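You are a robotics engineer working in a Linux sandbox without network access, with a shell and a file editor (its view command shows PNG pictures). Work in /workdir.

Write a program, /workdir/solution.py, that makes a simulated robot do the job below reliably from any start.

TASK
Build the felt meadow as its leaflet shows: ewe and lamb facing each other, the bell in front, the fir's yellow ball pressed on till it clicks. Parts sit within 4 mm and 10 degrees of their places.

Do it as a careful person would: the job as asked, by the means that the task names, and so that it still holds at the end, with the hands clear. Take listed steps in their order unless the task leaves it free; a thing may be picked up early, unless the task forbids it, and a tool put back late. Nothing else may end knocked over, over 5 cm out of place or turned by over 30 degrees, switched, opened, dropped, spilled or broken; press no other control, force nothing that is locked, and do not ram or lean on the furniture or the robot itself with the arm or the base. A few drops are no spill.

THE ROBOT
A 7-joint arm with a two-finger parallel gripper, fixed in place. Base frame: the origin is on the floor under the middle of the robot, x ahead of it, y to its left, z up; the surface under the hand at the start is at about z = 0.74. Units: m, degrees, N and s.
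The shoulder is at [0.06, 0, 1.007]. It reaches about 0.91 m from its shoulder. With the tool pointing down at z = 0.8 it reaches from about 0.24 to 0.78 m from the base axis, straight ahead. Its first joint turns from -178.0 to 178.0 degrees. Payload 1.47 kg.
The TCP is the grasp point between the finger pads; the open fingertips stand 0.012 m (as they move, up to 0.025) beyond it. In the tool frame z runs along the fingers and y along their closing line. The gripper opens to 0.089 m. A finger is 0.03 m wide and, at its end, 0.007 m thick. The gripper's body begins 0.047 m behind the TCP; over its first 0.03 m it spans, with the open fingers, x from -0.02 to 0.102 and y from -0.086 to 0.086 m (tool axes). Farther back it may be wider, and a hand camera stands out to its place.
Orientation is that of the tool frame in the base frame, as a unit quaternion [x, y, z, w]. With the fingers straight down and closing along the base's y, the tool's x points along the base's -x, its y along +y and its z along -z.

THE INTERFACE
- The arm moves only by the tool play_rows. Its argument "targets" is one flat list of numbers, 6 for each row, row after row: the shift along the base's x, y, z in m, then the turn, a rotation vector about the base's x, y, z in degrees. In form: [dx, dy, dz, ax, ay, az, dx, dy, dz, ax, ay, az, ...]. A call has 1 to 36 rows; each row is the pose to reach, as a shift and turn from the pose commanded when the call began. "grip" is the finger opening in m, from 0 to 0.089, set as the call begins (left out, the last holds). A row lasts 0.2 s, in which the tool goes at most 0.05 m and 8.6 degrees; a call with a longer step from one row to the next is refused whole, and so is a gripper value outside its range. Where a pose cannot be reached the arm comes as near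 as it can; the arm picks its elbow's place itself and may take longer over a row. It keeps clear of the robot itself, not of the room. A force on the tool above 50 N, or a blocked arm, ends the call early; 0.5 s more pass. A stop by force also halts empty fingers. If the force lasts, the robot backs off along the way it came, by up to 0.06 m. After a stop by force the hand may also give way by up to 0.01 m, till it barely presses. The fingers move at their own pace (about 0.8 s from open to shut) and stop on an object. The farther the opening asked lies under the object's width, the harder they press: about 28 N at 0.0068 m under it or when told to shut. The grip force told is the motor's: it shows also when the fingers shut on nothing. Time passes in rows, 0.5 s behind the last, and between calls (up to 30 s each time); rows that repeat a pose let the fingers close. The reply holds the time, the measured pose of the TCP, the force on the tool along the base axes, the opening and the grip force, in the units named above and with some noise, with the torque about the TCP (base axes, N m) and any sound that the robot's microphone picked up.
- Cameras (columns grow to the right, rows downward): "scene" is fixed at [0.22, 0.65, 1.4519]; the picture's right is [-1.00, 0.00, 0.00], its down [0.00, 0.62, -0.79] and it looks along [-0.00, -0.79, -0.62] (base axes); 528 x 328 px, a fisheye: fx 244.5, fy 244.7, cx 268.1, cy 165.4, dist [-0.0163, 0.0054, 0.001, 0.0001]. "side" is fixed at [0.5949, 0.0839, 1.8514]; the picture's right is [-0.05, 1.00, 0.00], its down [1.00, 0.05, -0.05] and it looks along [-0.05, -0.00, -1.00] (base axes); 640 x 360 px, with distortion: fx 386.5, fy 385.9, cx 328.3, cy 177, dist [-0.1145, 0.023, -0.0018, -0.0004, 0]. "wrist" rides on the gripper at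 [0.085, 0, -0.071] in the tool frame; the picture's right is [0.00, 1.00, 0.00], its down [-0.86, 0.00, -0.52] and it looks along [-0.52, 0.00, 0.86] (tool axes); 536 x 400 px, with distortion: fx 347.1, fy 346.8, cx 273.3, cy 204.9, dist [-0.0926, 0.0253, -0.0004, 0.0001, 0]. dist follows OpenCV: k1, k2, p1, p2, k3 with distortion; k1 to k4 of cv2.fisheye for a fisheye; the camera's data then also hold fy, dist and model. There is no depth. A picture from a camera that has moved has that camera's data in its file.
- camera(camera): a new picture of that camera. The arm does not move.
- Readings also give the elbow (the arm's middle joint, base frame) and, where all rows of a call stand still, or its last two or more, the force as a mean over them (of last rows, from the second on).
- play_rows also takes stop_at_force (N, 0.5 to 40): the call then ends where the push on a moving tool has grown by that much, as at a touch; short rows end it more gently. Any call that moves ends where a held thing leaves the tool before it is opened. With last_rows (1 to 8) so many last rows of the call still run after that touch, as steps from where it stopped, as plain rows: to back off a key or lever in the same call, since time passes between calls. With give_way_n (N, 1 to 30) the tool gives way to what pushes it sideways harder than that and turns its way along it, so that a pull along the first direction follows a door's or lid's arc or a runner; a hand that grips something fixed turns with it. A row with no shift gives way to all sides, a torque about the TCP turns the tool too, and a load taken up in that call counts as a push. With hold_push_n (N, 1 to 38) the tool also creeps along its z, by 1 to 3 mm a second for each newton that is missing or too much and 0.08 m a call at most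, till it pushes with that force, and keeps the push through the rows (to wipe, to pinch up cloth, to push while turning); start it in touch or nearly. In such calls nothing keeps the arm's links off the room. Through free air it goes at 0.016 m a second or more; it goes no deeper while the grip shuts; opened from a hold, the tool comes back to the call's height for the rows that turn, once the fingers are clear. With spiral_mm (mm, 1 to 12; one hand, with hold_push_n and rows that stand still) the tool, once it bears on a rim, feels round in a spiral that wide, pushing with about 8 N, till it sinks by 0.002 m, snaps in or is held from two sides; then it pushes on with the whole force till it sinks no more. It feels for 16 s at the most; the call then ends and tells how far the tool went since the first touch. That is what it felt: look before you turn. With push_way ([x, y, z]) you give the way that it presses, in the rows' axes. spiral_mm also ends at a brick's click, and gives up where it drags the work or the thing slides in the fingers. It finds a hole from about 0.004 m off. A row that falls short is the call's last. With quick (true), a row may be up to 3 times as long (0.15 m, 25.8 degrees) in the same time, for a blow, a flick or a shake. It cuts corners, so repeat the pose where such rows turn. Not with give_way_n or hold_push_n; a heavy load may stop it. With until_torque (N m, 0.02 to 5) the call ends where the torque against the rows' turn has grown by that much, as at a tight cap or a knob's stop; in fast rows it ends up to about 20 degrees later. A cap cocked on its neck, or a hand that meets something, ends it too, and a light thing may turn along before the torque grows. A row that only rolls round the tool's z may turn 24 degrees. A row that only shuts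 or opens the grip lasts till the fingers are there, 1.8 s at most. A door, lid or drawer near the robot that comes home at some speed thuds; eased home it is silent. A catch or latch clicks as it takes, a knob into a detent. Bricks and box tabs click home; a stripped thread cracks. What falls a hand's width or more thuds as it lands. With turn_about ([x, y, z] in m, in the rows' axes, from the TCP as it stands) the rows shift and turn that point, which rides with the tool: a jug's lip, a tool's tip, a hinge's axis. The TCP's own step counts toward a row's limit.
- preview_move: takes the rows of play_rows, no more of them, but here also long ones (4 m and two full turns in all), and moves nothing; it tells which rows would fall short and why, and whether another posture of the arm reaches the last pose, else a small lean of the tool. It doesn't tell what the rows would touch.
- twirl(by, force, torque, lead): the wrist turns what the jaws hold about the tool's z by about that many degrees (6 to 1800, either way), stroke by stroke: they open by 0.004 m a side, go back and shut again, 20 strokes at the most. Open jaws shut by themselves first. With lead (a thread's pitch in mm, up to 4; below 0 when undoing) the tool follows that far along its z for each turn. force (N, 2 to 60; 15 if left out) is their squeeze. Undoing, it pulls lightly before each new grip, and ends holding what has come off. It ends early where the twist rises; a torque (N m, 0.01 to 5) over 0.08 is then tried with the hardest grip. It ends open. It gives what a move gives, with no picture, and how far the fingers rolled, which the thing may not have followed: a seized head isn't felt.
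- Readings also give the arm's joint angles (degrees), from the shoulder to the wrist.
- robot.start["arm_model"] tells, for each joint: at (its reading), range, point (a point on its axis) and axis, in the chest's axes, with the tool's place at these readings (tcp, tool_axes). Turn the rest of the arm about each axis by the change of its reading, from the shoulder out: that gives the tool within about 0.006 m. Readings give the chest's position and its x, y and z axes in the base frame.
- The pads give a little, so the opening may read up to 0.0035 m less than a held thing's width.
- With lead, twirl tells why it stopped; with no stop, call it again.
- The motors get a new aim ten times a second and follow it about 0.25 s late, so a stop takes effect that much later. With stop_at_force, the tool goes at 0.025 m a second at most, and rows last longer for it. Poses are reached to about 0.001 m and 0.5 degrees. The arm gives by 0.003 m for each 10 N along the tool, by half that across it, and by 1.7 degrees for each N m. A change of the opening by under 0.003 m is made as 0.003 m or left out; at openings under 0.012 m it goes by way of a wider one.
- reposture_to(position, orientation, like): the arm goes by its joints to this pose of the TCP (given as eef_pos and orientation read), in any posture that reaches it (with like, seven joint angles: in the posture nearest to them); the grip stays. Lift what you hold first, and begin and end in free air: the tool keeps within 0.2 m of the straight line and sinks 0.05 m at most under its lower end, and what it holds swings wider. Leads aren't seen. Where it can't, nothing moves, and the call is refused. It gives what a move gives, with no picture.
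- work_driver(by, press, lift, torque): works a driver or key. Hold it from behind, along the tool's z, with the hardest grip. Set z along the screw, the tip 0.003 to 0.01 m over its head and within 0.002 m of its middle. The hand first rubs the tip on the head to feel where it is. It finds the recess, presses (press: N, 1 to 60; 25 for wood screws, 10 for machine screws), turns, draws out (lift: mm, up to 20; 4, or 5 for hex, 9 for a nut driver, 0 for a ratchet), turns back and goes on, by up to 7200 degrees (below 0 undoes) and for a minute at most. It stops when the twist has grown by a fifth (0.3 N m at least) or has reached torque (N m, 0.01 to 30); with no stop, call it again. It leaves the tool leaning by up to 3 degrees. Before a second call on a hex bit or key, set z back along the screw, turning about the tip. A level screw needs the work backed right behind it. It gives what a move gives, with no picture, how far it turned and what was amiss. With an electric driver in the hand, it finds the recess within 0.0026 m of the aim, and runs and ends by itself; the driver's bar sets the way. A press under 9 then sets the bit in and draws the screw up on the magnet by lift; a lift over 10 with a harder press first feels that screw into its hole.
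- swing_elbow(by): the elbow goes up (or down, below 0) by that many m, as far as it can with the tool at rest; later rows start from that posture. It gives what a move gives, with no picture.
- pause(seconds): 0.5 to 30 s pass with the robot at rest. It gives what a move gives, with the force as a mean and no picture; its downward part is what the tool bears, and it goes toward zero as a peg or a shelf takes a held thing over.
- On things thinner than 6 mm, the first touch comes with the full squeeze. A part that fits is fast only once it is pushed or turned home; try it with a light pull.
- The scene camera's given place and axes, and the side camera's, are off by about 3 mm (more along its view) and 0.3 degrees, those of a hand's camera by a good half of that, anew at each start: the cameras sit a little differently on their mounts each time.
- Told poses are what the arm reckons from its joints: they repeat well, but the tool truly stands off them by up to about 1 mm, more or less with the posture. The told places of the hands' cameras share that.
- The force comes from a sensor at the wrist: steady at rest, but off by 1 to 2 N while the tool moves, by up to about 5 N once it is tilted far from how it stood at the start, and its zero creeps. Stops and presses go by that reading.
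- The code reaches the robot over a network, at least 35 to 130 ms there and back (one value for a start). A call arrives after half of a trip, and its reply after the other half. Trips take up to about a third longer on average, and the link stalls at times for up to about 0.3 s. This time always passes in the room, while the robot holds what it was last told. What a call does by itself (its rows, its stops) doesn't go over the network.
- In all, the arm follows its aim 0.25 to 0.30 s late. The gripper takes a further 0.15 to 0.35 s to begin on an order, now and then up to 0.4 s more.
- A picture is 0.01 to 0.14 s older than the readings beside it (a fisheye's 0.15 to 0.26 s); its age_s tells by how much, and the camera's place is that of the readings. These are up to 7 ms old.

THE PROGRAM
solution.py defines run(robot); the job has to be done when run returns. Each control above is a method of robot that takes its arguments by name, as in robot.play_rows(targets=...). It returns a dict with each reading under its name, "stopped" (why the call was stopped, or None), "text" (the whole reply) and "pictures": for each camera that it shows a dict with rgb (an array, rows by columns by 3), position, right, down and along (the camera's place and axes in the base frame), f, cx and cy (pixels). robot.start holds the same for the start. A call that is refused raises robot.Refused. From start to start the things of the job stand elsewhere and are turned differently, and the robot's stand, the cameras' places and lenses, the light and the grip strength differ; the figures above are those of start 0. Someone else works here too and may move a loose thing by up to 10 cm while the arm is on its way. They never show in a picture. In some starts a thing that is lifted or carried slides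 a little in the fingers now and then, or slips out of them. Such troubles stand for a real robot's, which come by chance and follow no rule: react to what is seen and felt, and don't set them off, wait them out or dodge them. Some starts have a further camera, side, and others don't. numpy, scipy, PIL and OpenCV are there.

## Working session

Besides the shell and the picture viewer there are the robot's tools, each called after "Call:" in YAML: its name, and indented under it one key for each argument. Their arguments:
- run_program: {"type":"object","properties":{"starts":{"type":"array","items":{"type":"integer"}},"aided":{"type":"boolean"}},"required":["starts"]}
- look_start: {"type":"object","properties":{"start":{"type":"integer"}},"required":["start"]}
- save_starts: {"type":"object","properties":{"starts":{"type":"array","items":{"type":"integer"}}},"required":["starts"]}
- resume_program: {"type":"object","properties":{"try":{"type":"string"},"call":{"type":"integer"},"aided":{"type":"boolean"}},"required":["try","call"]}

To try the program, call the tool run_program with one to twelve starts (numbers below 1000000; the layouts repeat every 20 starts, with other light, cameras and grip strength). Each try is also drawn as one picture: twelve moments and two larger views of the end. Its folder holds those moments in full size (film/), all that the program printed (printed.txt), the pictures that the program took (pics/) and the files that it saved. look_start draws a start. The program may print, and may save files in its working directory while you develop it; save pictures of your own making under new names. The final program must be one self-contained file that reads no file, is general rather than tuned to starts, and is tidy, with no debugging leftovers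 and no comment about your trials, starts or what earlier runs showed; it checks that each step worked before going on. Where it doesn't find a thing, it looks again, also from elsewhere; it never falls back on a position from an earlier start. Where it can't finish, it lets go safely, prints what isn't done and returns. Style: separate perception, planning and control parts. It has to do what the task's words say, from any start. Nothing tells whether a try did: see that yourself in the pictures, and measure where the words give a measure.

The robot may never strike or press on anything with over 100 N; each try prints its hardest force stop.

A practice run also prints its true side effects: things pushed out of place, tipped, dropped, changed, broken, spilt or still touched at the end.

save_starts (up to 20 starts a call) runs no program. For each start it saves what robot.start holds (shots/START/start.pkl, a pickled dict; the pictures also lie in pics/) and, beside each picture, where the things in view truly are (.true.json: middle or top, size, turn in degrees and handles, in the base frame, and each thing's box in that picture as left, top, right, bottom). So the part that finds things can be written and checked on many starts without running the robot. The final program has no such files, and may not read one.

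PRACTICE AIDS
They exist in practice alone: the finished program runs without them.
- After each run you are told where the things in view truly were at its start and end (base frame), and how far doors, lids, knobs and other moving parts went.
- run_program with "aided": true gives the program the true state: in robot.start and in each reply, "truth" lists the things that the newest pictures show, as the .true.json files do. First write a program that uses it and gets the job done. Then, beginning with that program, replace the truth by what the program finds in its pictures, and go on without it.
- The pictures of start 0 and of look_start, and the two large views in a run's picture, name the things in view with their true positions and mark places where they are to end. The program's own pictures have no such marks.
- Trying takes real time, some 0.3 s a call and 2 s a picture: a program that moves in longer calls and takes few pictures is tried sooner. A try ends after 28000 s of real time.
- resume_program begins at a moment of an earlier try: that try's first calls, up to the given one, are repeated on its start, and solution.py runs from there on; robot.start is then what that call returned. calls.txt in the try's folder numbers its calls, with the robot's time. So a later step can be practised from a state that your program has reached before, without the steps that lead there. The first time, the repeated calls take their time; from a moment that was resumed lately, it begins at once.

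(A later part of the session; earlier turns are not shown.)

```bash
cd /workdir && cat src/00_head.py src/10_parts.py src/20_vision.py
```

```text
"""Builds the felt meadow: ewe, lamb and fir on the green slab.

Lengths are in mm and angles in degrees; a pose is a 4 x 4 matrix in the robot's base frame.
The file has five sections: the parts, perception, planning, control and the job itself.
"""
from collections import Counter
from contextlib import suppress
from dataclasses import dataclass, field
from functools import lru_cache
from itertools import chain, product

import cv2
import numpy as np
from scipy import ndimage
from scipy.spatial import ConvexHull
from scipy.spatial.transform import Rotation

UP = np.array([0.0, 0.0, 1.0])


class Trouble(Exception):
    """A step did not go as planned; the job looks again and goes on from what it sees."""


def pose(at=(0, 0, 0), rot=np.eye(3)):
    """One pose, or a stack of them."""
    out = np.zeros(np.broadcast_shapes(np.shape(at)[:-1], rot.shape[:-2]) + (4, 4))
    out[..., :3, :3], out[..., :3, 3], out[..., 3, 3] = rot, at, 1
    return out


def turn(axis, degrees):
    return Rotation.from_rotvec(np.multiply.outer(np.radians(degrees), axis)).as_matrix()


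def carry(by, points):
    """The points, moved by a pose."""
    return np.asarray(points, float) @ by[:3, :3].T + by[:3, 3]


def shifted(start, by):
    return pose(start[..., :3, 3] + by, start[..., :3, :3])


def raised(start, by):
    return shifted(start, np.multiply.outer(by, UP))


def inverse(of):
    return np.linalg.inv(of)


def unit(vector):
    return vector / np.maximum(np.linalg.norm(vector, axis=-1, keepdims=True), 1e-9)


def wrap(degrees):
    return (degrees + 180) % 360 - 180


def heading(vector):
    return np.degrees(np.arctan2(vector[..., 1], vector[..., 0]))


def angle_between(a, b):
    return np.degrees(np.arccos(np.clip((unit(a) * unit(b)).sum(-1), -1, 1)))


def gap(a, b):
    """The distance between two poses' origins."""
    return float(np.linalg.norm(a[:3, 3] - b[:3, 3]))


def swing(a, b):
    """The turn from one pose to another, as a rotation vector."""
    return Rotation.from_matrix(b[..., :3, :3] @ np.swapaxes(a[..., :3, :3], -1, -2)).as_rotvec(degrees=True)


# ---------------------------------------------------------------------------------------------
# The parts: what they look like, where they may be held and where the leaflet puts them.
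# A part's origin is the middle of its underside; z is up and x is the way an animal faces.
# ---------------------------------------------------------------------------------------------

TABLE_TOP, MAT_TOP, SLAB_HEIGHT = 740.0, 749.0, 23.0
HOLE_DEPTH = 13.0


def oval(size, at, power=(2.0, 2.0), taper=0.0, steps=16):
    """Points on a superellipsoid, cut off flat at the part's underside."""
    u, v = np.meshgrid(np.linspace(-np.pi / 2, np.pi / 2, steps // 2 + 1),
                       np.linspace(0, 2 * np.pi, steps, endpoint=False))
    ray = np.stack([np.sin(u), np.cos(u) * np.cos(v), np.cos(u) * np.sin(v)], -1).reshape(-1, 3)
    along, around = power
    girth = (abs(ray[:, 1:]) ** around).sum(1) ** (along / around)
    points = ray * (abs(ray[:, :1]) ** along + girth[:, None]) ** (-1 / along)
    points[:, 1] *= 1 - taper * points[:, 0]
    return np.maximum(points * size + at, [-np.inf, -np.inf, 0])


def lathe(profile, at=(0, 0), steps=32):
    """Points on a round body from its (radius, height) profile."""
    angle = np.linspace(0, 2 * np.pi, steps, endpoint=False)
    return np.vstack([np.c_[at[0] + r * np.cos(angle), at[1] + r * np.sin(angle), np.full(steps, z)]
                      for r, z in profile])


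def square(profile, at=(0, 0)):
    """Points on a square post from its (half width, height) profile."""
    return np.array([[at[0] + i * w, at[1] + j * w, z] for w, z in profile for i in (-1, 1) for j in (-1, 1)])


def box(xs, ys, zs):
    return np.array(list(product(xs, ys, zs)), float)


class Piece:
    """A convex piece of a part. One that faces a way is a flat mark on the part, such as a hole."""

    def __init__(self, points, colours, faces=None, weight=1.0):
        self.colours, self.weight = tuple(colours.split()), weight
        self.faces = None if faces is None else np.array(faces, float)
        if faces is not None:
            points = np.vstack([points, points - 0.1 * self.faces])
        self.hull = ConvexHull(points)
        self.corners = points[self.hull.vertices]
        self.planes = np.unique(self.hull.equations.round(6), axis=0)
        self.middle = (points.min(0) + points.max(0)) / 2
        self.radius = np.linalg.norm(points - self.middle, axis=1).max()

    def entry(self, start, way, grown=0.0):
        """How far along its way each ray enters the piece; infinite where it misses."""
        start, way = np.broadcast_arrays(start, way)
        out = np.full(len(way), np.inf)
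        near = np.linalg.norm(np.cross(self.middle - start, way), axis=1) < self.radius + 2 * grown
        slope = way[near] @ self.planes[:, :3].T + 1e-12
        reach = (grown - self.planes[:, 3] - start[near] @ self.planes[:, :3].T) / slope
        first, last = np.where(slope < 0, reach, -np.inf).max(1), np.where(slope > 0, reach, np.inf).min(1)
        out[near] = np.where(first < last, first, np.inf)
        return out

    def covers(self, points):
        return (points @ self.planes[:, :3].T + self.planes[:, 3]).max(1) < (0.0 if self.faces is None else 0.5)

    def dots(self, count):
        """Points spread over the surface, their normals, and the area that each stands for."""
        triangles = self.hull.points[self.hull.simplices]
        areas = np.linalg.norm(np.cross(*(triangles[:, 1:] - triangles[:, :1]).transpose(1, 0, 2)), axis=1) / 2
        order = np.lexsort((heading(triangles.mean(1)), (triangles.mean(1)[:, 2] / 3).round()))
        chosen = order[np.searchsorted(np.cumsum(areas[order]), (np.arange(count) + 0.5) / count * areas.sum())]
        mix = np.random.default_rng(0).dirichlet([1, 1, 1], count)
        return (np.einsum("nk,nkd->nd", mix, triangles[chosen]), self.hull.equations[chosen, :3],
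                np.full(count, areas.sum() / count))


@dataclass(eq=False)
class Hold:
    """A way to grip a part: where the pads meet it and how wide it is there."""
    at: tuple
    width: float
    bites: tuple                # how far the fingertips may reach past that place, best first
    ways: tuple = ()            # headings of the closing line in the part; any, if none is given
    rolls: tuple = (0,)         # how far the closing line may slope
    shut: float = 0.0           # how far to close on a soft part: a firm grip would squash it and its hole


@dataclass(eq=False)
class Part:
    name: str
    pieces: list
    holds: list = field(default_factory=list)
    round: bool = False
    reversible: bool = False    # the same when turned over
    steepest: float = 180.0     # the greatest tilt at which it is worth letting the part go
    paint: object = None        # gives the colours of a point on the first piece, where they vary

    def __post_init__(self):
        self.corners = np.vstack([piece.corners for piece in self.pieces])
        self.middle = self.pieces[0].middle
        self.radius = np.linalg.norm(self.corners - self.middle, axis=1).max()
        self.height = self.corners[:, 2].max()
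        self.colours = self.pieces[0].colours
        dots, self.palette = [], []
        for piece in self.pieces:
            points, normals, areas = piece.dots(360 if piece is self.pieces[0] else 50)
            bare = np.ones(len(points), bool) if piece.faces is None else normals @ piece.faces > 0.9
            for other in self.pieces:
                if other is not piece and piece.faces is None:
                    bare &= ~other.covers(points)
            for point, normal, area in zip(points[bare], normals[bare], areas[bare]):
                painted = self.paint and piece is self.pieces[0]
                colours = tuple(self.paint(point).split()) if painted else piece.colours
                if colours not in self.palette:
                    self.palette.append(colours)
                dots.append([*point, *normal, area * piece.weight, self.palette.index(colours)])
        dots = np.array(dots, np.float32)
        self.dots, self.normals, self.areas, self.shades = dots[:, :3], dots[:, 3:6], dots[:, 6], dots[:, 7].astype(int)


def four(half_x, half_y, at=(0, 0)):
    return [(at[0] + i * half_x, at[1] + j * half_y) for i in (-1, 1) for j in (-1, 1)]


def hole(radius, z, at=(0, 0), faces=1, weight=2.0):
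    return Piece(lathe([(radius, z)], at, 24), "shade dark", (0, 0, faces), weight)


def socket(z, at=(0, 0), faces=1):
    return Piece(square([(4.1, z)], at), "shade dark brown wood", (0, 0, faces), 2.0)


def leg(name, colour, radius, length, width, bite):
    profile = [(radius - 1.8, 0), (radius, 1.8), (radius, length - 1.8), (radius - 1.8, length)]
    top, waist = Hold((0, 0, length - 7), width, (bite, 7, 4, 2.5)), Hold((0, 0, length / 2), width, (4, 2.5))
    ends = Hold((0, 0, length / 2), length, (3,), rolls=(90,))
    return Part(name, [Piece(lathe(profile, steps=20), colour)], [top, waist, ends], round=True, reversible=True, steepest=0)


def standing(leg, holes):
    """What shows of an animal's four legs in the slab."""
    above = np.maximum(leg.corners + UP * (SLAB_HEIGHT - HOLE_DEPTH), (-np.inf, -np.inf, SLAB_HEIGHT))
    return Part(leg.name, [Piece(above + (*at, 0), leg.colours[0]) for at in holes])


def neck(x, seat, top, half):
    return Piece(square([(half, seat), (half, top - 0.8), (half - 0.8, top)], (x, 0)), "wood", weight=4.0)


def head(name, size, power, taper, level, ear, eye, colour, curls, width):
    pieces = [Piece(oval(size, (0, 0, level), power, taper, 28), f"{colour} {curls}"), socket(0, (-8.8, 0), -1)]
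    for side in (-1, 1):
        pieces.append(Piece(oval((4.6, 8.5, 2.5), np.multiply(ear, (1, side, 1))), colour, weight=1.5))
        pieces.append(Piece(oval((1.6, 1.6, 1.6), np.multiply(eye, (1, side, 1)), steps=10), "white", weight=3.0))

    def paint(point):
        if point[2] > 1.75 * level and -14 < point[0] < -4:
            return curls
        return f"{colour} {curls}" if point[2] > 1.4 * level and point[0] < 4 else colour

    cheeks = Hold((-1, 0, level), width, (9, 5), (90, -90))
    ends = Hold((0, 0, level), 2 * size[0], (8, 5), (0, 180))
    brow = Hold((3, 0, level + 2), width - 0.7, (7, 4), (90, -90))
    ears = Hold((ear[0], 0, ear[2]), 2 * (ear[1] + 8.7), (7,), (90, -90))
    return Part(name, pieces, [cheeks, ends, brow, ears], paint=paint)


def tier(name, rim, top, width):
    profile = [(rim - 1.2, 0), (rim, 1.5), (rim - 0.4, 7), (top, 20)]
    return Part(name, [Piece(lathe(profile, steps=40), "fir"), hole(4.1, 20), hole(4.1, 0, faces=-1)],
                [Hold((0, 0, 5.5), width, (4, 2.5))], round=True)


def ball(name, colour, radius, level, flat, bore, shut):
    """A felt ball, which is flat round the hole that it stands on."""
    arc = np.radians(np.linspace(-32, 90, 12))
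    profile = [(flat, 0), *zip(radius * np.cos(arc), level + radius * np.sin(arc))]
    return Part(name, [Piece(lathe(profile), colour), hole(bore, 0, faces=-1)],
                [Hold((0, 0, level), 2 * radius, (level - 1.5, 3.5, 1.5), shut=shut)], round=True)


EWE_AT, LAMB_AT, FIR_AT = (-90, 20), (35, -40), (112, 35)
EWE_HOLES, LAMB_HOLES = four(23, 13.5, EWE_AT), four(17.48, 10.26, LAMB_AT)
SLAB_HOLES = np.array(EWE_HOLES + LAMB_HOLES + [FIR_AT])
SLAB = Part("slab", [Piece(np.vstack([lathe([(22, 22.5), (22, SLAB_HEIGHT)], at, 16) for at in four(135, 55)]), "grass", weight=0.3),
                     Piece(np.vstack([lathe([(25, 0), (25, 22)], at, 16) for at in four(135, 55)]), "grass wood brown", weight=0)]
            + [hole(radius, SLAB_HEIGHT, at) for radius, at in zip([5.5] * 4 + [4.6] * 4 + [5.0], SLAB_HOLES)])
BLACK_LEG = leg("black leg", "dark", 5.25, 52, 10.8, 11)
BROWN_LEG = leg("brown leg", "brown", 4.4, 42, 9.2, 8)
EWE = Part("ewe's body",
           [Piece(oval((46.4, 28, 27.1), (0, 0, 25.4), (3.18, 3.17), steps=32), "white"), neck(27, 52.6, 71.5, 3.76),
            Piece(lathe([(2.55, 49.3), (2.55, 58.1), (1.8, 58.9)], (-34.2, 0), 12), "wood", weight=4.0),
            Piece(lathe([(10.1, 43), (10.1, 52.6)], (27, 0), 16), "white")]
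           + [hole(5.8, 0, at, -1) for at in four(23, 13.5)],
           [Hold((0, 0, 25.4), 52.4, (13, 8), (90, -90), (0, 6, -6)), Hold((27, 0, 66), 7.5, (8, 4), (0, 180, 90, -90)),
            Hold((-5, 0, 26.2), 51.0, (10, 5), (90, -90), (90,))], steepest=30)
LAMB = Part("lamb's body",
            [Piece(oval((35.7, 21.3, 20.3), (0, 0, 19.7), (3.04, 3.31), steps=32), "beige"), neck(20.5, 39.9, 51.7, 3.6),
             Piece(oval((5.5, 4.5, 7.8), (-35.5, 0, 26.6)), "beige", weight=2.0),
             Piece(lathe([(10.6, 31), (10.6, 39.9)], (20.5, 0), 16), "beige")]
            + [hole(4.9, 0, at, -1) for at in four(17.48, 10.26)],
            [Hold((0, 0, 19.7), 40.0, (11, 7), (90, -90), (0, 6, -6)), Hold((20.5, 0, 48), 7.2, (8, 4), (0, 180, 90, -90)),
             Hold((-6, 0, 20), 38.5, (9, 5), (90, -90), (90,))], steepest=30)
LEGS = {EWE: standing(BLACK_LEG, EWE_HOLES), LAMB: standing(BROWN_LEG, LAMB_HOLES)}
EWE_HEAD = head("ewe's head", (21.9, 13.0, 14.9), (2.53, 2.64), 0.11, 13.2, (-12, 18.5, 19.4), (6.15, 11.0, 18.7),
                "dark", "white", 26.8)
LAMB_HEAD = head("lamb's head", (19.0, 11.4, 13.65), (2.49, 2.45), 0.12, 11.8, (-12, 16.6, 17), (6, 9.9, 17),
                 "brown", "beige", 22.8)
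COLLAR = Part("collar", [Piece(lathe([(12.6, 0), (13.8, 1.4), (13.8, 6.6), (12.6, 8)]), "red"), socket(8), socket(0, faces=-1),
                         Piece(oval((3.3, 3.3, 3.3), (17.7, 0, 4)), "yellow cloth wood", weight=4.0)],
              [Hold((0, 0, 5), 24.0, (4.5, 3), (90, -90))], reversible=True)
POMPOM = ball("tail pompom", "white", 9.1, 6.3, 5.0, 2.8, 15.1)
BALL = ball("yellow ball", "yellow cloth", 11.0, 7.8, 6.5, 4.2, 20.25)
BALLS = (POMPOM, BALL)
TIERS = [tier("largest tier", 29.35, 14.8, 57.2), tier("large tier", 24.85, 13.1, 48.4),
         tier("small tier", 20.35, 11.1, 38.8), tier("smallest tier", 15.75, 8.9, 30.4)]
TRUNK = Part("trunk", [Piece(lathe([(2.4, 0), (4.04, 1.65), (4.04, 125.35), (2.4, 127)], steps=16), "wood"),
                       Piece(lathe([(8.7, 14.4), (8.7, 34.6)], steps=20), "brown")],
             [Hold((0, 0, 105), 8.0, (18, 8, 4, 2.5)), Hold((0, 0, 65), 8.0, (5, 3)), Hold((0, 0, 24.5), 17.0, (6, 4))],
             round=True, steepest=0)
RODS = (BLACK_LEG, BROWN_LEG, TRUNK)

# The purple board on which the kit is laid out, with its racks for the legs and two stands.
BOARD = Part("board", [Piece(box((-360, 360), (-170, 170), (0, 9)), "mat"),
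                       Piece(box((-175, -15), (-124, -96), (9, 23)), "wood"),
                       Piece(box((15, 175), (-124, -96), (9, 23)), "wood"),
                       Piece(box((216, 244), (-54, -26), (9, 26)), "wood"),
                       Piece(lathe([(9, 9), (9, 16)], (-225, 25)), "wood", weight=0)])
STANDS = {BLACK_LEG: [pose((x, -110, 13)) for x in (-161, -117, -73, -29)],
< truncated lines 308-689 >
...ax() > 3000:
            rows, columns = np.nonzero(labels[::2, ::2] == 1 + stats[1:, 4].argmax())
            points.append(view.on_level(2 * np.c_[columns, rows], z)[:, :2])
    if not points:
        return None
    (x, y), size, angle = cv2.minAreaRect(np.vstack(points).astype(np.float32))
    return pose((x, y, z), turn(UP, angle + (90 if size[1] > size[0] else 0))), sorted(size, reverse=True)


def flat_thing(part, views, z, earlier=None):
    """The board or the slab, lying at this height, if the views show its whole length and width.
    If it was seen earlier, it has not been turned end for end since."""
    top = part.pieces[0].corners
    found = rectangle(views, part.colours[0], z + top[:, 2].max())
    if found is None or np.abs(np.array(found[1]) - np.ptp(top, axis=0)[:2]).max() > 25:
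        return None
    ways = [Thing(part, found[0] @ pose((0, 0, -top[:, 2].max()), turn(UP, yaw))) for yaw in (0, 180)]
    ways = [refine(way, views, [], (8, 8, 0.01, 0.01, 0.01, 3), (8, 5, 3, 2)) for way in ways
            if earlier is None or way.pose[:3, 0] @ earlier.pose[:3, 0] >= 0]
    return max(ways, key=lambda way: match(way, views, []).score)


def calibrate(views):
    """The camera's mount, fitted to the outline of the open fingertips."""
    mount, moved = CAMERA, np.zeros(6)
    stiffness = np.diag(1 / np.array([2, 2, 3, 0.1, 0.1, 0.2]) ** 2)
    for reach in (12, 6, 3, 2):
        normal, pull = stiffness.copy(), -stiffness @ moved
        for view in views:
            view.remount(mount)
            chance = view.chance(("dark", "shade"))
            for side, ends in product((-1, 1), finger_edges(view.opening)):
                points = carry(view.tool, np.linspace(*ends, 12) * (1, side, 1))
                along = unit(np.diff(view.flat(points[[0, -1]])[0], axis=0)).repeat(len(points), 0)
                slopes, offsets, weights = misfits(view, chance, points, along[:, ::-1] * (side, -side), reach)
                rows = -levers(points, slopes, view.at) @ np.kron(np.eye(2), view.pose[:3, :3])
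                normal += rows.T @ (rows * weights[:, None])
                pull += rows.T @ (offsets * weights)
        step = np.linalg.solve(normal, pull)
        mount, moved = mount @ nudged(np.eye(4), step, np.zeros(3)), moved + step
    for view in views:
        view.remount(mount)
    return mount


def trust(view, others):
    """How much a pixel's colour tells: nothing on the fingers and on known things, and little beside the
    board, where bench and floor have colours like the parts'."""
    shapes = [carry(other.pose, piece.corners) for other in others if other.part not in (BOARD, SLAB)
              for piece in other.part.pieces if piece.faces is None]
    board = next(other for other in others if other.part is BOARD)
    tiles = [carry(board.pose, box((x, x + 90), (y, y + 85), (9,))) for x in range(-360, 360, 90) for y in range(-170, 170, 85)]
    on_board = view.shadow([tile for tile in tiles if np.abs(view.flat(tile)[0]).max() < 3], 0)
    return np.where(on_board, 1, 0.3).astype(np.float32) * (view.clear & ~view.shadow(shapes, 1))


def blobs(view, part, others, relief):
    """Places where this view shows a patch of about the part's colour and size, with their strengths."""
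    girth = np.sqrt(part.areas.sum() / 4) * view.focal[0] / max(view.at[2] - MAT_TOP, 100)
    chance = view.chance(part.palette[np.bincount(part.shades, part.areas).argmax()]) * trust(view, others)
    response = cv2.GaussianBlur(chance, (0, 0), girth / 3.5) - cv2.GaussianBlur(chance, (0, 0), girth / 1.2)
    rows, columns = np.nonzero((response > 0.08) & (response == ndimage.maximum_filter(response, int(girth) | 1)))
    if not len(rows):
        return []
    pixels = np.c_[columns, rows]
    rise = min(part.middle[2], part.radius / 2)
    points = view.on_level(pixels, MAT_TOP + rise)
    points = view.at + (points - view.at) * ((view.at[2] - relief.height(points) - rise)
                                             / (view.at[2] - points[:, 2]))[:, None]
    return [(point, strength) for point, strength in zip(points, response[rows, columns]) if relief.on_table(point)]


def stances(part, count):
    """Orientations for a part that may lie any way, with so many ways to tip; the upright ones come first."""
    index = np.arange(count)
    tips, sides = np.degrees(np.arccos(1 - 2 * index / (count - 1))), index * 137.5
    axes = np.c_[np.cos(np.radians(sides)), np.sin(np.radians(sides)), np.zeros(count)]
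    tipped = Rotation.from_rotvec(axes * tips[:, None], degrees=True).as_matrix()
    return (tipped[:, None] @ turn(UP, np.arange(0, 360, 360 if part.round else 18))).reshape(-1, 3, 3)


class Search:
    """Scores many poses of a part at once by the colours on which its surface would fall."""

    def __init__(self, part, views, others, relief):
        self.part, self.views, self.relief = part, views, relief
        self.votes = []
        for view in views:
            votes, weight = np.array([2 * view.chance(colours) - 1 for colours in part.palette]), trust(view, others)
            self.votes.append(np.pad(votes * np.where(votes > 0, weight, weight > 0), [(0, 0), (1, 1), (1, 1)]))

    def score(self, rots, middles):
        """The scores, and the middles raised or lowered so that the part rests on what is under it."""
        points = np.float32(self.part.dots - self.part.middle) @ np.float32(rots).transpose(0, 2, 1)
        middles = middles.copy()
        middles[:, 2] = (self.relief.height(points + np.float32(middles)[:, None]) - points[..., 2]).max(1)
        points += middles[:, None]
        total = 0
        for view, votes in zip(self.views, self.votes):
            facing = np.maximum(np.einsum("hd,hdk->hk", unit(view.at - middles), rots) @ self.part.normals.T, 0)
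            column, row = np.moveaxis(np.clip(view.pixels(points) + 1.5, 0, view.size + 1).astype(int), -1, 0)
            total = total + (facing * votes[self.part.shades, row, column]) @ self.part.areas
        return total, middles

    def climb(self, rot, middle, steepest):
        """The best pose near a given one that is tipped by no more than so much."""
        rng, best = np.random.default_rng(0), (-np.inf, rot, middle)
        for width in (1.0, 1.0, 0.7, 0.5, 0.35, 0.25, 0.15):
            rots = Rotation.from_rotvec(rng.normal(0, 14 * width, (50, 3)), degrees=True).as_matrix() @ best[1]
            rots[angle_between(rots[:, :, 2], UP) > steepest] = best[1]
            scores, middles = self.score(rots, best[2] + rng.normal(0, (2 + self.part.radius / 8) * width, (50, 3)))
            best = max(best, (scores.max(), rots[scores.argmax()], middles[scores.argmax()]), key=lambda b: b[0])
        return best

    def poses(self, near, count):
        """The best poses near a point: about upright, either way round, and a few that are turned otherwise."""
        part = self.part
        rots = stances(part, 90 if part.round else 40)
        scores, middles = self.score(rots, np.tile(near, (len(rots), 1)))
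        likeness = lambda a, b: a[:, 2] @ b[:, 2] if part.round else (np.trace(a.T @ b) - 1) / 2
        _, rot, middle = self.climb(rots[scores[:1 if part.round else 20].argmax()], near, 25)
        upright = [self.climb(turn(UP, yaw) @ rot, middle, 25) for yaw in ((0,) if part.round else (0, 180))]
        starts = []
        for index in np.argsort(-scores):
            if len(starts) < 2 * count and all(likeness(rots[index], rots[other]) < 0.8 for other in starts):
                starts.append(index)
        tipped = sorted((self.climb(rots[index], middles[index], 180) for index in starts), key=lambda b: -b[0])
        return [Thing(part, pose(middle - rot @ part.middle, rot)) for _, rot, middle in upright + tipped[:count]]


def turned_over(thing):
    return Thing(thing.part, thing.pose @ pose((0, 0, thing.part.height), turn([1.0, 0, 0], 180)))


def right_way_up(thing):
    return turned_over(thing) if thing.part.reversible and thing.tilt > 90 else thing


def stood_up(thing):
    """The thing turned upright about its middle, the shortest way."""
    axis = unit(np.cross(thing.pose[:3, 2], UP) + (1e-6, 0, 0))
    return Thing(thing.part, nudged(thing.pose, np.r_[0, 0, 0, axis * thing.tilt], thing.middle))


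def hovering(thing, relief):
    """How far a thing is above what lies under it."""
    points = carry(thing.pose, thing.part.dots)
    return (points[:, 2] - relief.height(points)).min()


def resting(thing, views, others, relief):
    """The fit of a thing as resting on what is under it; one that is all but upright stands upright."""
    tips = 0.05 if thing.tilt < 6 else 2
    thing = stood_up(thing) if thing.tilt < 6 else thing
    ray = thing.middle - views[-1].at
    thing = Thing(thing.part, shifted(thing.pose, ray * -hovering(thing, relief) / ray[2]))
    return refine(thing, views, others, (5, 5, 0.1, tips, tips, 0.01 if thing.part.round and tips < 1 else 5))


def settled(thing, rating, views, others, relief):
    """Pictures tell distance poorly, so a fit that rests on something is preferred to a slightly better one."""
    if abs(hovering(thing, relief)) < 8:
        rested = resting(thing, views, others, relief)
        rested_rating = match(rested, views, others)
        if rested_rating.score > 0.9 * rating.score:
            return rested, rested_rating
    return thing, rating


def rivals(thing):
    """Poses in which a part has much the same outline."""
    turns = [(180, 0, 0)] if thing.part.round else [(0, 0, 180), (180, 0, 0), (0, 180, 0), (90, 0, 0), (-90, 0, 0)]
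    return [Thing(thing.part, thing.pose @ nudged(np.eye(4), np.r_[0, 0, 0, by], thing.part.middle)) for by in turns]


def neighbours(thing):
    """Poses a little way off on every side."""
    steps = np.vstack([sign * np.diag([4, 4, 0, 13, 13, 0])[[0, 1, 3, 4]] for sign in (-1, 1)])
    return [Thing(thing.part, nudged(thing.pose, step, thing.middle)) for step in steps]


def dimples(view, ball):
    """How much darker each pixel of a ball is than smooth shading would make it."""
    hold, out = ball.part.holds[0], np.zeros(view.clear.shape, np.float32)
    centre = carry(ball.pose, hold.at)
    spots = (np.indices(view.size).T - view.pixels(centre)) / view.focal * np.linalg.norm(centre - view.at)
    inside = view.clear & (np.linalg.norm(spots, axis=2) < 0.44 * hold.width)
    if inside.sum() > 30:
        (x, y), light, weights = spots[inside].T, view.tones[inside, 0], np.ones(inside.sum())
        terms = np.c_[weights, x, y, x * x, x * y, y * y]
        for _ in range(4):
            out[inside] = terms @ np.linalg.lstsq(terms * weights[:, None], light * weights, rcond=None)[0] - light
            weights = 1 / np.hypot(1, out[inside] / 0.08)
    return out


def shows_hole(view, ball, poses, others):
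    """Whether the view would show the ball's hole in each of these poses."""
    facing = poses[:, :3, 2] @ unit(ball.middle - view.at) > 0.15
    return facing & unhidden(view, poses[:, :3, 3], in_the_way(view, ball, others))


def rolled(ball, views, others, darkest):
    """The ball turned so that its hole lies on a spot that is at least so dark; None if the views show none."""
    centre, bore = np.array(ball.part.holds[0].at), ball.part.pieces[1].radius
    turns = ball.pose @ pose(centre, stances(ball.part, 1200))
    poses = np.vstack([turns @ pose(UP * off - centre) for off in (-0.8, 0, 0.8)])
    rings = lathe([(0.4 * bore, 0)], steps=8) @ poses[:, :3, :3].transpose(0, 2, 1) + poses[:, None, :3, 3]
    darkness = sum(shows_hole(view, ball, poses, others) * view.read(dimples(view, ball), view.pixels(rings)).mean(1)
                   for view in views)
    return Thing(ball.part, poses[darkness.argmax()]) if darkness.max() > darkest else None


def locate_ball(part, views, near, others, relief, earlier):
    """A ball stands upright unless its hole shows, or it was seen to lie tipped and nothing tells otherwise.
    One that has rolled off its flat side lies higher, and then a faint spot will do for the hole."""
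    start = Search(part, views, others, relief).poses(near, 1)[0]
    ball = refine(stood_up(start), views, others, (5, 5, 2.5, 0.01, 0.01, 0.01), (6, 4, 3, 2.5, 2))
    stands = any(-2 < ball.pose[2, 3] - level < 0.8 for level in (TABLE_TOP, MAT_TOP, MAT_TOP + SLAB_HEIGHT))
    tipped = rolled(ball, views, others, 1.0 if stands else 0.6 if part is BALL else 0.24)
    for known in earlier if tipped is None else ():
        same = known.tilt > 45 and np.linalg.norm(known.middle - ball.middle) < 8
        if same and not (stands and any(shows_hole(view, known, known.pose[None], others)[0] for view in views)):
            tipped = Thing(part, shifted(known.pose, ball.middle - known.middle))
    if tipped:
        ball = refine(tipped, views, others, (2, 2, 2, 5, 5, 5), (3, 2.5, 2))
    return settled(ball, match(ball, views, others), views, others, relief)


def locate(part, views, near, others, relief, count=4, earlier=()):
    """The pose near a point that fits the views best, and its match; upright, unless they say otherwise."""
    if part in BALLS:
        return locate_ball(part, views, near, others, relief, earlier)

    def fit(start):
        thing = right_way_up(refine(start, views, others, (5, 5, 2.5, 12, 12, 12), (12, 9, 6, 4, 3, 2)))
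        return thing, match(thing, views, others)

    def merit(pair):
        return pair[1].score * (1.04 if pair[0].tilt < 10 else 1)

    fits = [fit(start) for start in Search(part, views, others, relief).poses(near, count) + list(earlier)]
    for alike, steepest in ((neighbours, 35), (rivals, 180), (neighbours, 180))[:count - 1]:
        if max(map(merit, fits)) < 0.7:
            fits += map(fit, alike(max(fits, key=lambda pair: merit(pair) * (pair[0].tilt < steepest))[0]))
    thing, rating = max(fits, key=merit)
    return settled(thing, rating, views, others, relief)


def find(part, views, others, relief, mistaken):
    """The best fit of a part anywhere in the views, or None. Places that have misled twice are left out."""
    spots = sorted((spot for view in views for spot in blobs(view, part, others, relief)), key=lambda spot: -spot[1])
    tried, best = [], None
    for point, _ in spots:
        if sum(np.linalg.norm((point - other)[:2]) < 15 for other in mistaken) > 1:
            continue
        if len(tried) < (6 if best else 16) and all(np.linalg.norm((point - other)[:2]) > 0.6 * part.radius for other in tried):
            tried.append(point)
            showing = sorted((view for view in views if view.shows(point[None])[0]),
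                             key=lambda view: np.linalg.norm(view.at - point))
            found = locate(part, showing[:2], point, others, relief, 3) if showing else None
            if found and found[1].good and (best is None or found[1].score > best[1].score):
                best = found
            if best and best[1].score > 0.7:
                break
    return best
```

```bash
cd /workdir && sed -n 228,310p src/10_parts.py; sed -n 1,315p src/20_vision.py
```

```text
                       Piece(lathe([(9, 9), (9, 16)], (-225, 25)), "wood", weight=0)])
STANDS = {BLACK_LEG: [pose((x, -110, 13)) for x in (-161, -117, -73, -29)],
          BROWN_LEG: [pose((x, -110, 13)) for x in (29, 73, 117, 161)],
          TRUNK: [pose((230, -40, 13))],
          COLLAR: [pose((-225, 25, 16), turn(UP, 10))]}
CRADLE = (-73, -110, 21)        # the underside of a ball that lies on a hole of the rack


@dataclass(eq=False)
class Seat:
    """A place that the leaflet gives to a part."""
    part: Part
    base: Part
    at: np.ndarray              # the part's pose on its base
    depth: float                # how far it sinks after it first meets the base
    enough: float               # how far in it must be before it may be let go
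    mouth: tuple = (0, 0, 0)    # the point of the part that meets the base


SEATS = [
    *(Seat(BLACK_LEG, SLAB, pose((*at, SLAB_HEIGHT - HOLE_DEPTH)), HOLE_DEPTH, 6) for at in EWE_HOLES),
    *(Seat(BROWN_LEG, SLAB, pose((*at, SLAB_HEIGHT - HOLE_DEPTH)), HOLE_DEPTH, 6) for at in LAMB_HOLES),
    Seat(EWE, SLAB, pose((*EWE_AT, 53)), 9, 6),
    Seat(LAMB, SLAB, pose((*LAMB_AT, 43), turn(UP, 180)), 9, 6),
    Seat(POMPOM, EWE, pose((-34.2, 0, 50.2)), 8.7, 5.5),
    Seat(COLLAR, EWE, pose((27, 0, 52.6)), 18.9, 10),
    Seat(EWE_HEAD, EWE, pose((35.8, 0, 60.6)), 10.9, 7, (-8.8, 0, 0)),
    Seat(LAMB_HEAD, LAMB, pose((29.3, 0, 39.9)), 11.8, 7, (-8.8, 0, 0)),
    Seat(TRUNK, SLAB, pose((*FIR_AT, SLAB_HEIGHT - HOLE_DEPTH)), HOLE_DEPTH, 9),
    *(Seat(part, TRUNK, pose((0, 0, z)), 127 - z, 10) for part, z in zip(TIERS, (36.5, 56.5, 76.5, 96.5))),
    Seat(BALL, TRUNK, pose((0, 0, 116.6)), 10.4, 6),
]

# The hand, in the tool frame.
CAMERA_AT = np.array([85.0, 0.0, -70.7])
CAMERA_DIP = 58.85
CAMERA = pose(CAMERA_AT, turn([0, 1.0, 0], CAMERA_DIP - 90) @ turn(UP, 90))
WIDEST = 88.0
PAD = 15.5                      # half the width of a finger


def fingertip(opening):
    """How far the fingertips stand beyond the TCP; they swing forward as they close."""
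    return np.sqrt(55.0 ** 2 - (opening / 2 - 8.935) ** 2) - 30.04


def fingers(opening):
    """The corner points of each finger's end, its root and its link to the palm."""
    y, z = opening / 2, fingertip(opening)
    end = np.vstack([box((-12, 12), (y, y + 7), (z,)), box((-PAD, PAD), (y, y + 7.5), (z - 2,)),
                     box((-PAD, PAD), (y, y + 15), (z - 38,))])
    root = np.vstack([box((-PAD, PAD), (y, y + 15), (z - 38,)), box((-17, 17), (y + 4, y + 29), (z - 58,))])
    link = np.vstack([box((-19, 19), (y + 4, y + 41.5), (z - 58, z - 70)), box((-19, 19), (14, 66), (-85,))])
    return [points * (1, side, 1) for side in (-1, 1) for points in (end, root, link)]


def finger_edges(opening):
    """The straight edges of a fingertip that the camera sees against the bench."""
    edges = [((-14, 0, -22), (-14, 0, -5)), ((-10, 0, -1.65), (10, 0, -1.65)),
             ((13.6, 3.2, 0.25), (13.6, 6, 0.25)), ((15, 7.7, -4), (15, 7.7, -14))]
    return np.add(edges, (0, opening / 2, fingertip(opening)))


# The rest of the hand: palm, knuckles, camera, cable box, body and wrist.
HAND = [box((-20, 20), (-45, 45), (-47, -85)), box((-25, 25), (-66, 66), (-75, -130)),
        box((20, 108), (-24, 24), (-58, -100)), box((-62, -40), (-30, 30), (-88, -130)),
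        lathe([(42, -77), (42, -190)], steps=12), lathe([(50, -190), (50, -350)], steps=12)]


LEAFLET_FOOT, LEAFLET_LEAN = 194.0, 0.6


def furniture(x, y, foot):
    """The heights of what stands round the board, in its frame: leaflet, laundry, cabinet and wall."""
    leaflet = np.where(abs(x) < 260, np.clip((y - foot) / LEAFLET_LEAN, 0, 290), 0)
    laundry = np.clip(1.2 * (-418 - x), 0, 95)
    walls = (x > 405) & (y > 140) | (x > 472) & (y > -80) | (y > 390)
    return TABLE_TOP + np.maximum(leaflet, laundry) + 2000 * walls


# ---------------------------------------------------------------------------------------------
# Perception: the parts' shapes are fitted to pictures of the wrist camera.
# ---------------------------------------------------------------------------------------------

# Mean and spread of (log brightness, warmth, violet), measured from the board's own colour.
COLOURS = {
    "mat": ((-0.05, 0.00, 0.00), (0.35, 0.07, 0.035)),
    "grass": ((-0.07, 0.43, -0.65), (0.30, 0.08, 0.050)),
    "fir": ((-0.27, 0.02, -0.49), (0.26, 0.08, 0.085)),
    "wood": ((0.12, 0.66, -0.25), (0.36, 0.07, 0.022)),
    "beige": ((0.10, 0.48, -0.23), (0.30, 0.05, 0.018)),
    "brown": ((-0.38, 0.67, -0.15), (0.30, 0.09, 0.028)),
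    "white": ((0.42, 0.19, -0.19), (0.26, 0.07, 0.022)),
    "dark": ((-0.65, 0.17, -0.18), (0.32, 0.07, 0.028)),
    "red": ((-0.25, 1.08, 0.33), (0.30, 0.16, 0.110)),
    "yellow": ((0.03, 1.12, -0.52), (0.30, 0.22, 0.075)),
    "cloth": ((-0.15, 1.10, -0.39), (0.42, 0.14, 0.045)),
    "shade": ((-1.35, 0.40, -0.35), (0.35, 0.40, 0.220)),
}
ODD_COLOUR = 0.15               # the likelihood of a colour that is none of these
TO_TONES = np.float32([[1 / 3, 1, 0.5], [1 / 3, 0, -1], [1 / 3, -1, 0.5]])     # from log red, green and blue


def tones(rgb):
    return np.log(cv2.GaussianBlur(rgb.astype(np.float32), (0, 0), 0.6) + 10) @ TO_TONES


def washed_out(tone, cut, means, spreads):
    """How well a colour explains pixels in which glare has cut off these of the red, green and blue."""
    off = (tone - means) @ np.linalg.inv(TO_TONES)
    off = np.where(cut, off.max(1, keepdims=True), off) @ TO_TONES
    return (1 + ((off / spreads / (2, 2, 2.5)) ** 2).sum(1) / 6) ** -5


def board_tone(rgb):
    """The colour of the purple board in this picture, or None if little of it shows."""
    tone = tones(rgb)
    purple = (tone[..., 2] > 0.11) & (tone[..., 1] < 0.3) & (tone[..., 0] > 3.8)
    return np.median(tone[purple], axis=0) if purple.mean() > 0.04 else None


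def evenly_lit(tone):
    """The tones without the patches of light and shade that show on the board and the grass."""
    small = tone[::4, ::4]
    board = (abs(small[..., 2]) < 0.06) & (abs(small[..., 1]) < 0.4)
    grass = (abs(small[..., 2] + 0.65) < 0.07) & (small[..., 1] > 0.3) & (small[..., 0] > -0.6)
    known = np.float32(board | grass)
    light = (small - grass[..., None] * np.float32(COLOURS["grass"][0])) * known[..., None] * np.float32([1, 1, 0])
    wide = cv2.GaussianBlur(light, (0, 0), 20) / (cv2.GaussianBlur(known, (0, 0), 20)[..., None] + 0.02)
    local = (cv2.GaussianBlur(light, (0, 0), 6) + 0.05 * wide) / (cv2.GaussianBlur(known, (0, 0), 6)[..., None] + 0.05)
    return tone - cv2.resize(np.maximum(local, wide), tone.shape[1::-1])


@dataclass(eq=False)
class Thing:
    """A part at the pose where it was last seen."""
    part: Part
    pose: np.ndarray

    @property
    def middle(self):
        return carry(self.pose, self.part.middle)

    @property
    def tilt(self):
        return float(angle_between(self.pose[:3, 2], UP))


class View:
    """A picture with its camera. The mount is the camera's pose in the tool frame."""

    def __init__(self, picture, tool, opening, tone, mount):
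        self.focal = np.array([picture["f"], picture["fy"]])
        self.centre = np.array([picture["cx"], picture["cy"]])
        self.distortion = np.array(picture["dist"], float)
        self.tones = tones(picture["rgb"]) - np.float32(tone)
        self.size = np.array(self.tones.shape[1::-1])
        even, cut = evenly_lit(self.tones), picture["rgb"] > 246
        layers, glare, likely = cv2.split(even), cut.any(2), {}
        for name, (means, spreads) in COLOURS.items():
            misfit = 1 + sum(((layer - mean) / spread) ** 2 for layer, mean, spread in zip(layers, means, spreads)) / 6
            likely[name] = cv2.pow(misfit, -5) / float(np.prod(spreads))
        total = sum(likely.values()) + ODD_COLOUR
        self._chances = {name: (value / total * 255).astype(np.uint8) for name, value in likely.items()}
        for name, chances in self._chances.items():
            chances[glare] = 255 * washed_out(even[glare], cut[glare], *COLOURS[name])
        self._mixes, self.tool, self.opening = {}, tool, opening
        self.remount(mount)
        self.clear = ~self.shadow([carry(tool, points) for points in fingers(opening)], 3)

    def remount(self, mount):
        self.pose = self.tool @ mount
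        self.at = self.pose[:3, 3]

    def chance(self, colours):
        """For each pixel, the chance that it has one of these colours."""
        if colours not in self._mixes:
            share = np.minimum(sum(self._chances[name].astype(np.float32) for name in colours) / 255, 1)
            self._mixes[colours] = 2 * share / (1 + share)
        return self._mixes[colours]

    def flat(self, points):
        """The points on the camera's unit image plane, and their depths."""
        local = (points - self.at) @ self.pose[:3, :3]
        depth = np.maximum(local[..., 2:], 5.0)
        return local[..., :2] / depth, depth

    def pixels(self, points):
        flat = self.flat(points)[0]
        x, y = flat[..., 0], flat[..., 1]
        k1, k2, p1, p2, k3 = self.distortion
        r2 = np.minimum(x * x + y * y, 1.5)
        bend = 1 + r2 * (k1 + r2 * (k2 + r2 * k3))
        return np.stack([x * bend + 2 * p1 * x * y + p2 * (r2 + 2 * x * x),
                         y * bend + p1 * (r2 + 2 * y * y) + 2 * p2 * x * y], -1) * self.focal + self.centre

    def on_level(self, pixels, z):
        """Where the rays through these pixels meet a level plane."""
        lens = np.array([[self.focal[0], 0, self.centre[0]], [0, self.focal[1], self.centre[1]], [0, 0, 1]])
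        flat = cv2.undistortPoints(np.reshape(pixels, (-1, 1, 2)).astype(float), lens, self.distortion)[:, 0]
        rays = np.c_[flat, np.ones(len(flat))] @ self.pose[:3, :3].T
        return self.at + rays * ((z - self.at[2]) / np.minimum(rays[:, 2], -1e-3))[:, None]

    def shadow(self, shapes, margin):
        """The pixels that these convex point sets cover."""
        mask = np.zeros(self.size[::-1], np.uint8)
        for points in shapes:
            outline = cv2.convexHull(np.clip(self.pixels(points), -5000, 5000).round().astype(np.int32))
            cv2.fillConvexPoly(mask, outline, 1)
        return cv2.dilate(mask, np.ones((2 * margin + 1,) * 2, np.uint8)) > 0

    def read(self, image, pixels):
        """An image's values at these pixels; zero outside it."""
        grid = pixels.reshape(len(pixels), -1, 2).astype(np.float32)
        values = cv2.remap(image, grid[..., 0], grid[..., 1], cv2.INTER_LINEAR)
        return values.reshape(pixels.shape[:-1] + image.shape[2:])

    def shows(self, points, margin=3):
        """Whether the points lie in the picture and not behind the fingers."""
        pixels = self.pixels(points)
        inside = ((pixels >= margin) & (pixels < self.size - margin)).all(-1)
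        column, row = np.clip(pixels, 0, self.size - 1).astype(int).T
        return inside & self.clear[row, column]


def first_hits(eye, points, pieces, place, grown=0.0):
    """For each piece, how far beyond each point the line of sight enters it."""
    back = inverse(place)
    start, local = carry(back, eye), carry(back, points)
    distance = np.linalg.norm(local - start, axis=1)
    return [piece.entry(start, unit(local - start), grown) - distance for piece in pieces]


def in_the_way(view, thing, others):
    """Those of the others that overlap a thing in this view."""
    def cone(of):
        way = of.middle - view.at
        return way, np.degrees(np.arcsin(min(1.0, of.part.radius / np.linalg.norm(way))))

    way, width = cone(thing)
    return [other for other in others if other is not thing
            and angle_between(way, cone(other)[0]) < width + cone(other)[1]]


def unhidden(view, points, others):
    seen = view.shows(points)
    for other in others:
        solids = [piece for piece in other.part.pieces if piece.faces is None]
        for beyond in first_hits(view.at, points, solids, other.pose, 0.6):
            seen &= beyond > -2.0
    return seen


def outline(view, thing, others):
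    """The edges of a thing that this view should show: (piece, points, outward normals in the picture)."""
    pieces = thing.part.pieces
    for piece in pieces:
        corners = carry(thing.pose, piece.corners)
        turned_away = piece.faces is not None and (thing.pose[:3, :3] @ piece.faces) @ unit(view.at - corners[0]) < 0.3
        if turned_away or not piece.weight:
            continue
        flat = view.flat(corners)[0] * view.focal
        ring = cv2.convexHull(flat.astype(np.float32), returnPoints=False)[:, 0]
        sides = flat[np.roll(ring, -1)] - flat[ring]
        lengths = np.linalg.norm(sides, axis=1) + 1e-9
        ends = np.cumsum(lengths)
        marks = np.arange(0.3, ends[-1], max(2.0, ends[-1] / 300))
        side = np.searchsorted(ends, marks)
        share = (1 - (ends[side] - marks) / lengths[side])[:, None]
        points = corners[ring[side]] * (1 - share) + corners[np.roll(ring, -1)[side]] * share
        normals = sides[side][:, ::-1] * (1, -1) / lengths[side, None]
        seen = unhidden(view, points, others)
        solids = [other for other in pieces if other is not piece and other.faces is None and other.weight]
        for other, beyond in zip(solids, first_hits(view.at, points, solids, thing.pose)):
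            seen &= np.isinf(beyond) if other.colours[0] == piece.colours[0] else beyond > -1.0
        if seen.any():
            yield piece, points[seen], normals[seen]


def find_edges(view, chance, points, normals, reach):
    """Along each normal, the offset in pixels of the nearest fitting edge, and its strength."""
    steps = np.arange(-reach - 3, reach + 3.1, 0.5)
    lines = view.pixels(points)[:, None] + normals[:, None] * steps[:, None]
    across = (normals[:, ::-1] * (1, -1))[:, None]
    tone = sum(view.read(view.tones, lines + k * across) for k in (-1, 0, 1)) * np.array([1.0, 2.1, 2.45]) / 3
    sums = np.cumsum(sum(view.read(chance, lines + k * across) for k in (-1, 0, 1)) / 3, axis=1)
    slope = np.linalg.norm(tone[:, 7:-5] - tone[:, 5:-7], axis=2)
    step = np.clip((sums[:, 5:-7] - sums[:, :-12] - sums[:, 11:-1] + sums[:, 6:-6]) / 5, 0, 1)
    steps = steps[6:-6]
    merit = slope * (0.12 + step) * np.exp(-(steps / reach) ** 2)
    rows, best = np.arange(len(points)), np.clip(merit.argmax(1), 1, len(steps) - 2)
    before, peak, after = (slope[rows, best + k] for k in (-1, 0, 1))
    nudge = 0.25 * np.clip((before - after) / np.minimum(before - 2 * peak + after, -1e-6), -2, 2)
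    return steps[best] + nudge, np.minimum(peak / 0.12, 1) * (0.25 + step[rows, best])


def misfits(view, chance, points, normals, reach):
    """For points on an edge: how their pixels move with them, how far off the edge is seen, and their weights."""
    offsets, strengths = find_edges(view, chance, points, normals, reach)
    flat, depth = view.flat(points)
    slopes = np.c_[normals, -(normals * flat).sum(1)] @ view.pose[:3, :3].T * view.focal[0] / depth
    return slopes, offsets, 0.6 * strengths / (1 + (offsets / max(0.8, reach / 2.5)) ** 2)


def levers(points, slopes, pivot):
    """How the misfits change with a shift (mm) and a turn (degrees) about the pivot."""
    return np.c_[slopes, np.radians(np.cross(points - pivot, slopes))]


def nudged(start, step, pivot):
    rot = Rotation.from_rotvec(step[3:6], degrees=True).as_matrix()
    return pose(pivot + step[:3] - rot @ pivot, rot) @ start


def refine(thing, views, others, spread, reaches=(6, 4, 2.5, 2), axes=np.eye(3), pivot=None):
    """The thing moved to fit the edges in the views. The spread tells how far it may be off along and
    about the axes, which pass through a point of the part."""
    pivot = thing.part.middle if pivot is None else pivot
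    to_axes = np.kron(np.eye(2), axes.T) / np.array(spread, float)[:, None]
    fitted, moved = Thing(thing.part, thing.pose), np.zeros(6)
    near = [in_the_way(view, thing, others) for view in views]
    for reach in reaches:
        centre = carry(fitted.pose, pivot)
        normal, pull = np.zeros((7, 7)), np.zeros(7)
        normal[:6, :6] = to_axes.T @ to_axes
        normal[6, 6] = 8.0      # blur makes all edges lie a little farther out or in
        pull[:6] = -normal[:6, :6] @ moved
        for view, blockers in zip(views, near):
            for piece, points, normals in outline(view, fitted, blockers):
                slopes, offsets, weights = misfits(view, view.chance(piece.colours), points, normals, reach)
                rows = np.c_[levers(points, slopes, centre), np.ones(len(points))]
                normal += piece.weight * rows.T @ (rows * weights[:, None])
                pull += piece.weight * rows.T @ (offsets * weights)
        step = np.linalg.solve(normal, pull)[:6]
        fitted.pose, moved = nudged(fitted.pose, step, centre), moved + step
    return fitted


@dataclass
class Match:
    seen: float                 # how much of the thing the best view shows
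    fill: float                 # how well the colours agree there
    edge: float                 # how much of its outline lies on a fitting edge

    @property
    def score(self):
        return self.fill * self.edge

    @property
    def good(self):
        return self.seen > 0.15 and self.fill > 0.3 and self.edge > 0.4 and self.score > 0.25


def match(thing, views, others):
    """How well the views agree with a thing at its pose."""
    part = thing.part
    points, normals = carry(thing.pose, part.dots), part.normals @ thing.pose[:3, :3].T
    seen, fills, edges = 0.0, np.zeros(2), np.zeros(2)
    for view in views:
        blockers = in_the_way(view, thing, others)
        facing = part.areas * np.clip((normals * unit(view.at - points)).sum(1) - 0.2, 0, 1)
        weights = facing * unhidden(view, points, blockers)
        if not weights.any():
            continue
        solids = [piece for piece in part.pieces if piece.faces is None]
        weights = weights * (np.min(first_hits(view.at, points, solids, thing.pose), axis=0) > -1.5)
        seen = max(seen, weights.sum() / facing.sum())
        pixels, weights = view.pixels(points), weights / np.linalg.norm(view.at - thing.middle) ** 2
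        for shade, colours in enumerate(part.palette):
            mine = part.shades == shade
            fills += (view.read(view.chance(colours), pixels[mine]) * weights[mine]).sum(), weights[mine].sum()
        for piece, rim, outward in outline(view, thing, blockers):
            offsets, strengths = find_edges(view, view.chance(piece.colours), rim, outward, 3)
            edges += piece.weight * np.array([(np.minimum(strengths / 0.6, 1) * np.exp(-(offsets / 1.8) ** 2)).sum(), len(rim)])
    return Match(seen, fills[0] / max(fills[1], 1e-12), edges[0] / max(edges[1], 1.0))


def rectangle(views, colour, z):
    """The pose and size of the rectangle round the largest patch of a colour, or None."""
    points = []
    for view in views:
        patch = cv2.morphologyEx(np.uint8((view.chance((colour,)) > 0.7) & view.clear), cv2.MORPH_OPEN, np.ones((5, 5)))
        count, labels, stats, _ = cv2.connectedComponentsWithStats(patch)
        if count > 1 and stats[1:, 4].max() > 3000:
            rows, columns = np.nonzero(labels[::2, ::2] == 1 + stats[1:, 4].argmax())
            points.append(view.on_level(2 * np.c_[columns, rows], z)[:, :2])
    if not points:
        return None
    (x, y), size, angle = cv2.minAreaRect(np.vstack(points).astype(np.float32))
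    return pose((x, y, z), turn(UP, angle + (90 if size[1] > size[0] else 0))), sorted(size, reverse=True)


def flat_thing(part, views, z, earlier=None):
    """The board or the slab, lying at this height, if the views show its whole length and width.
    If it was seen earlier, it has not been turned end for end since."""
```

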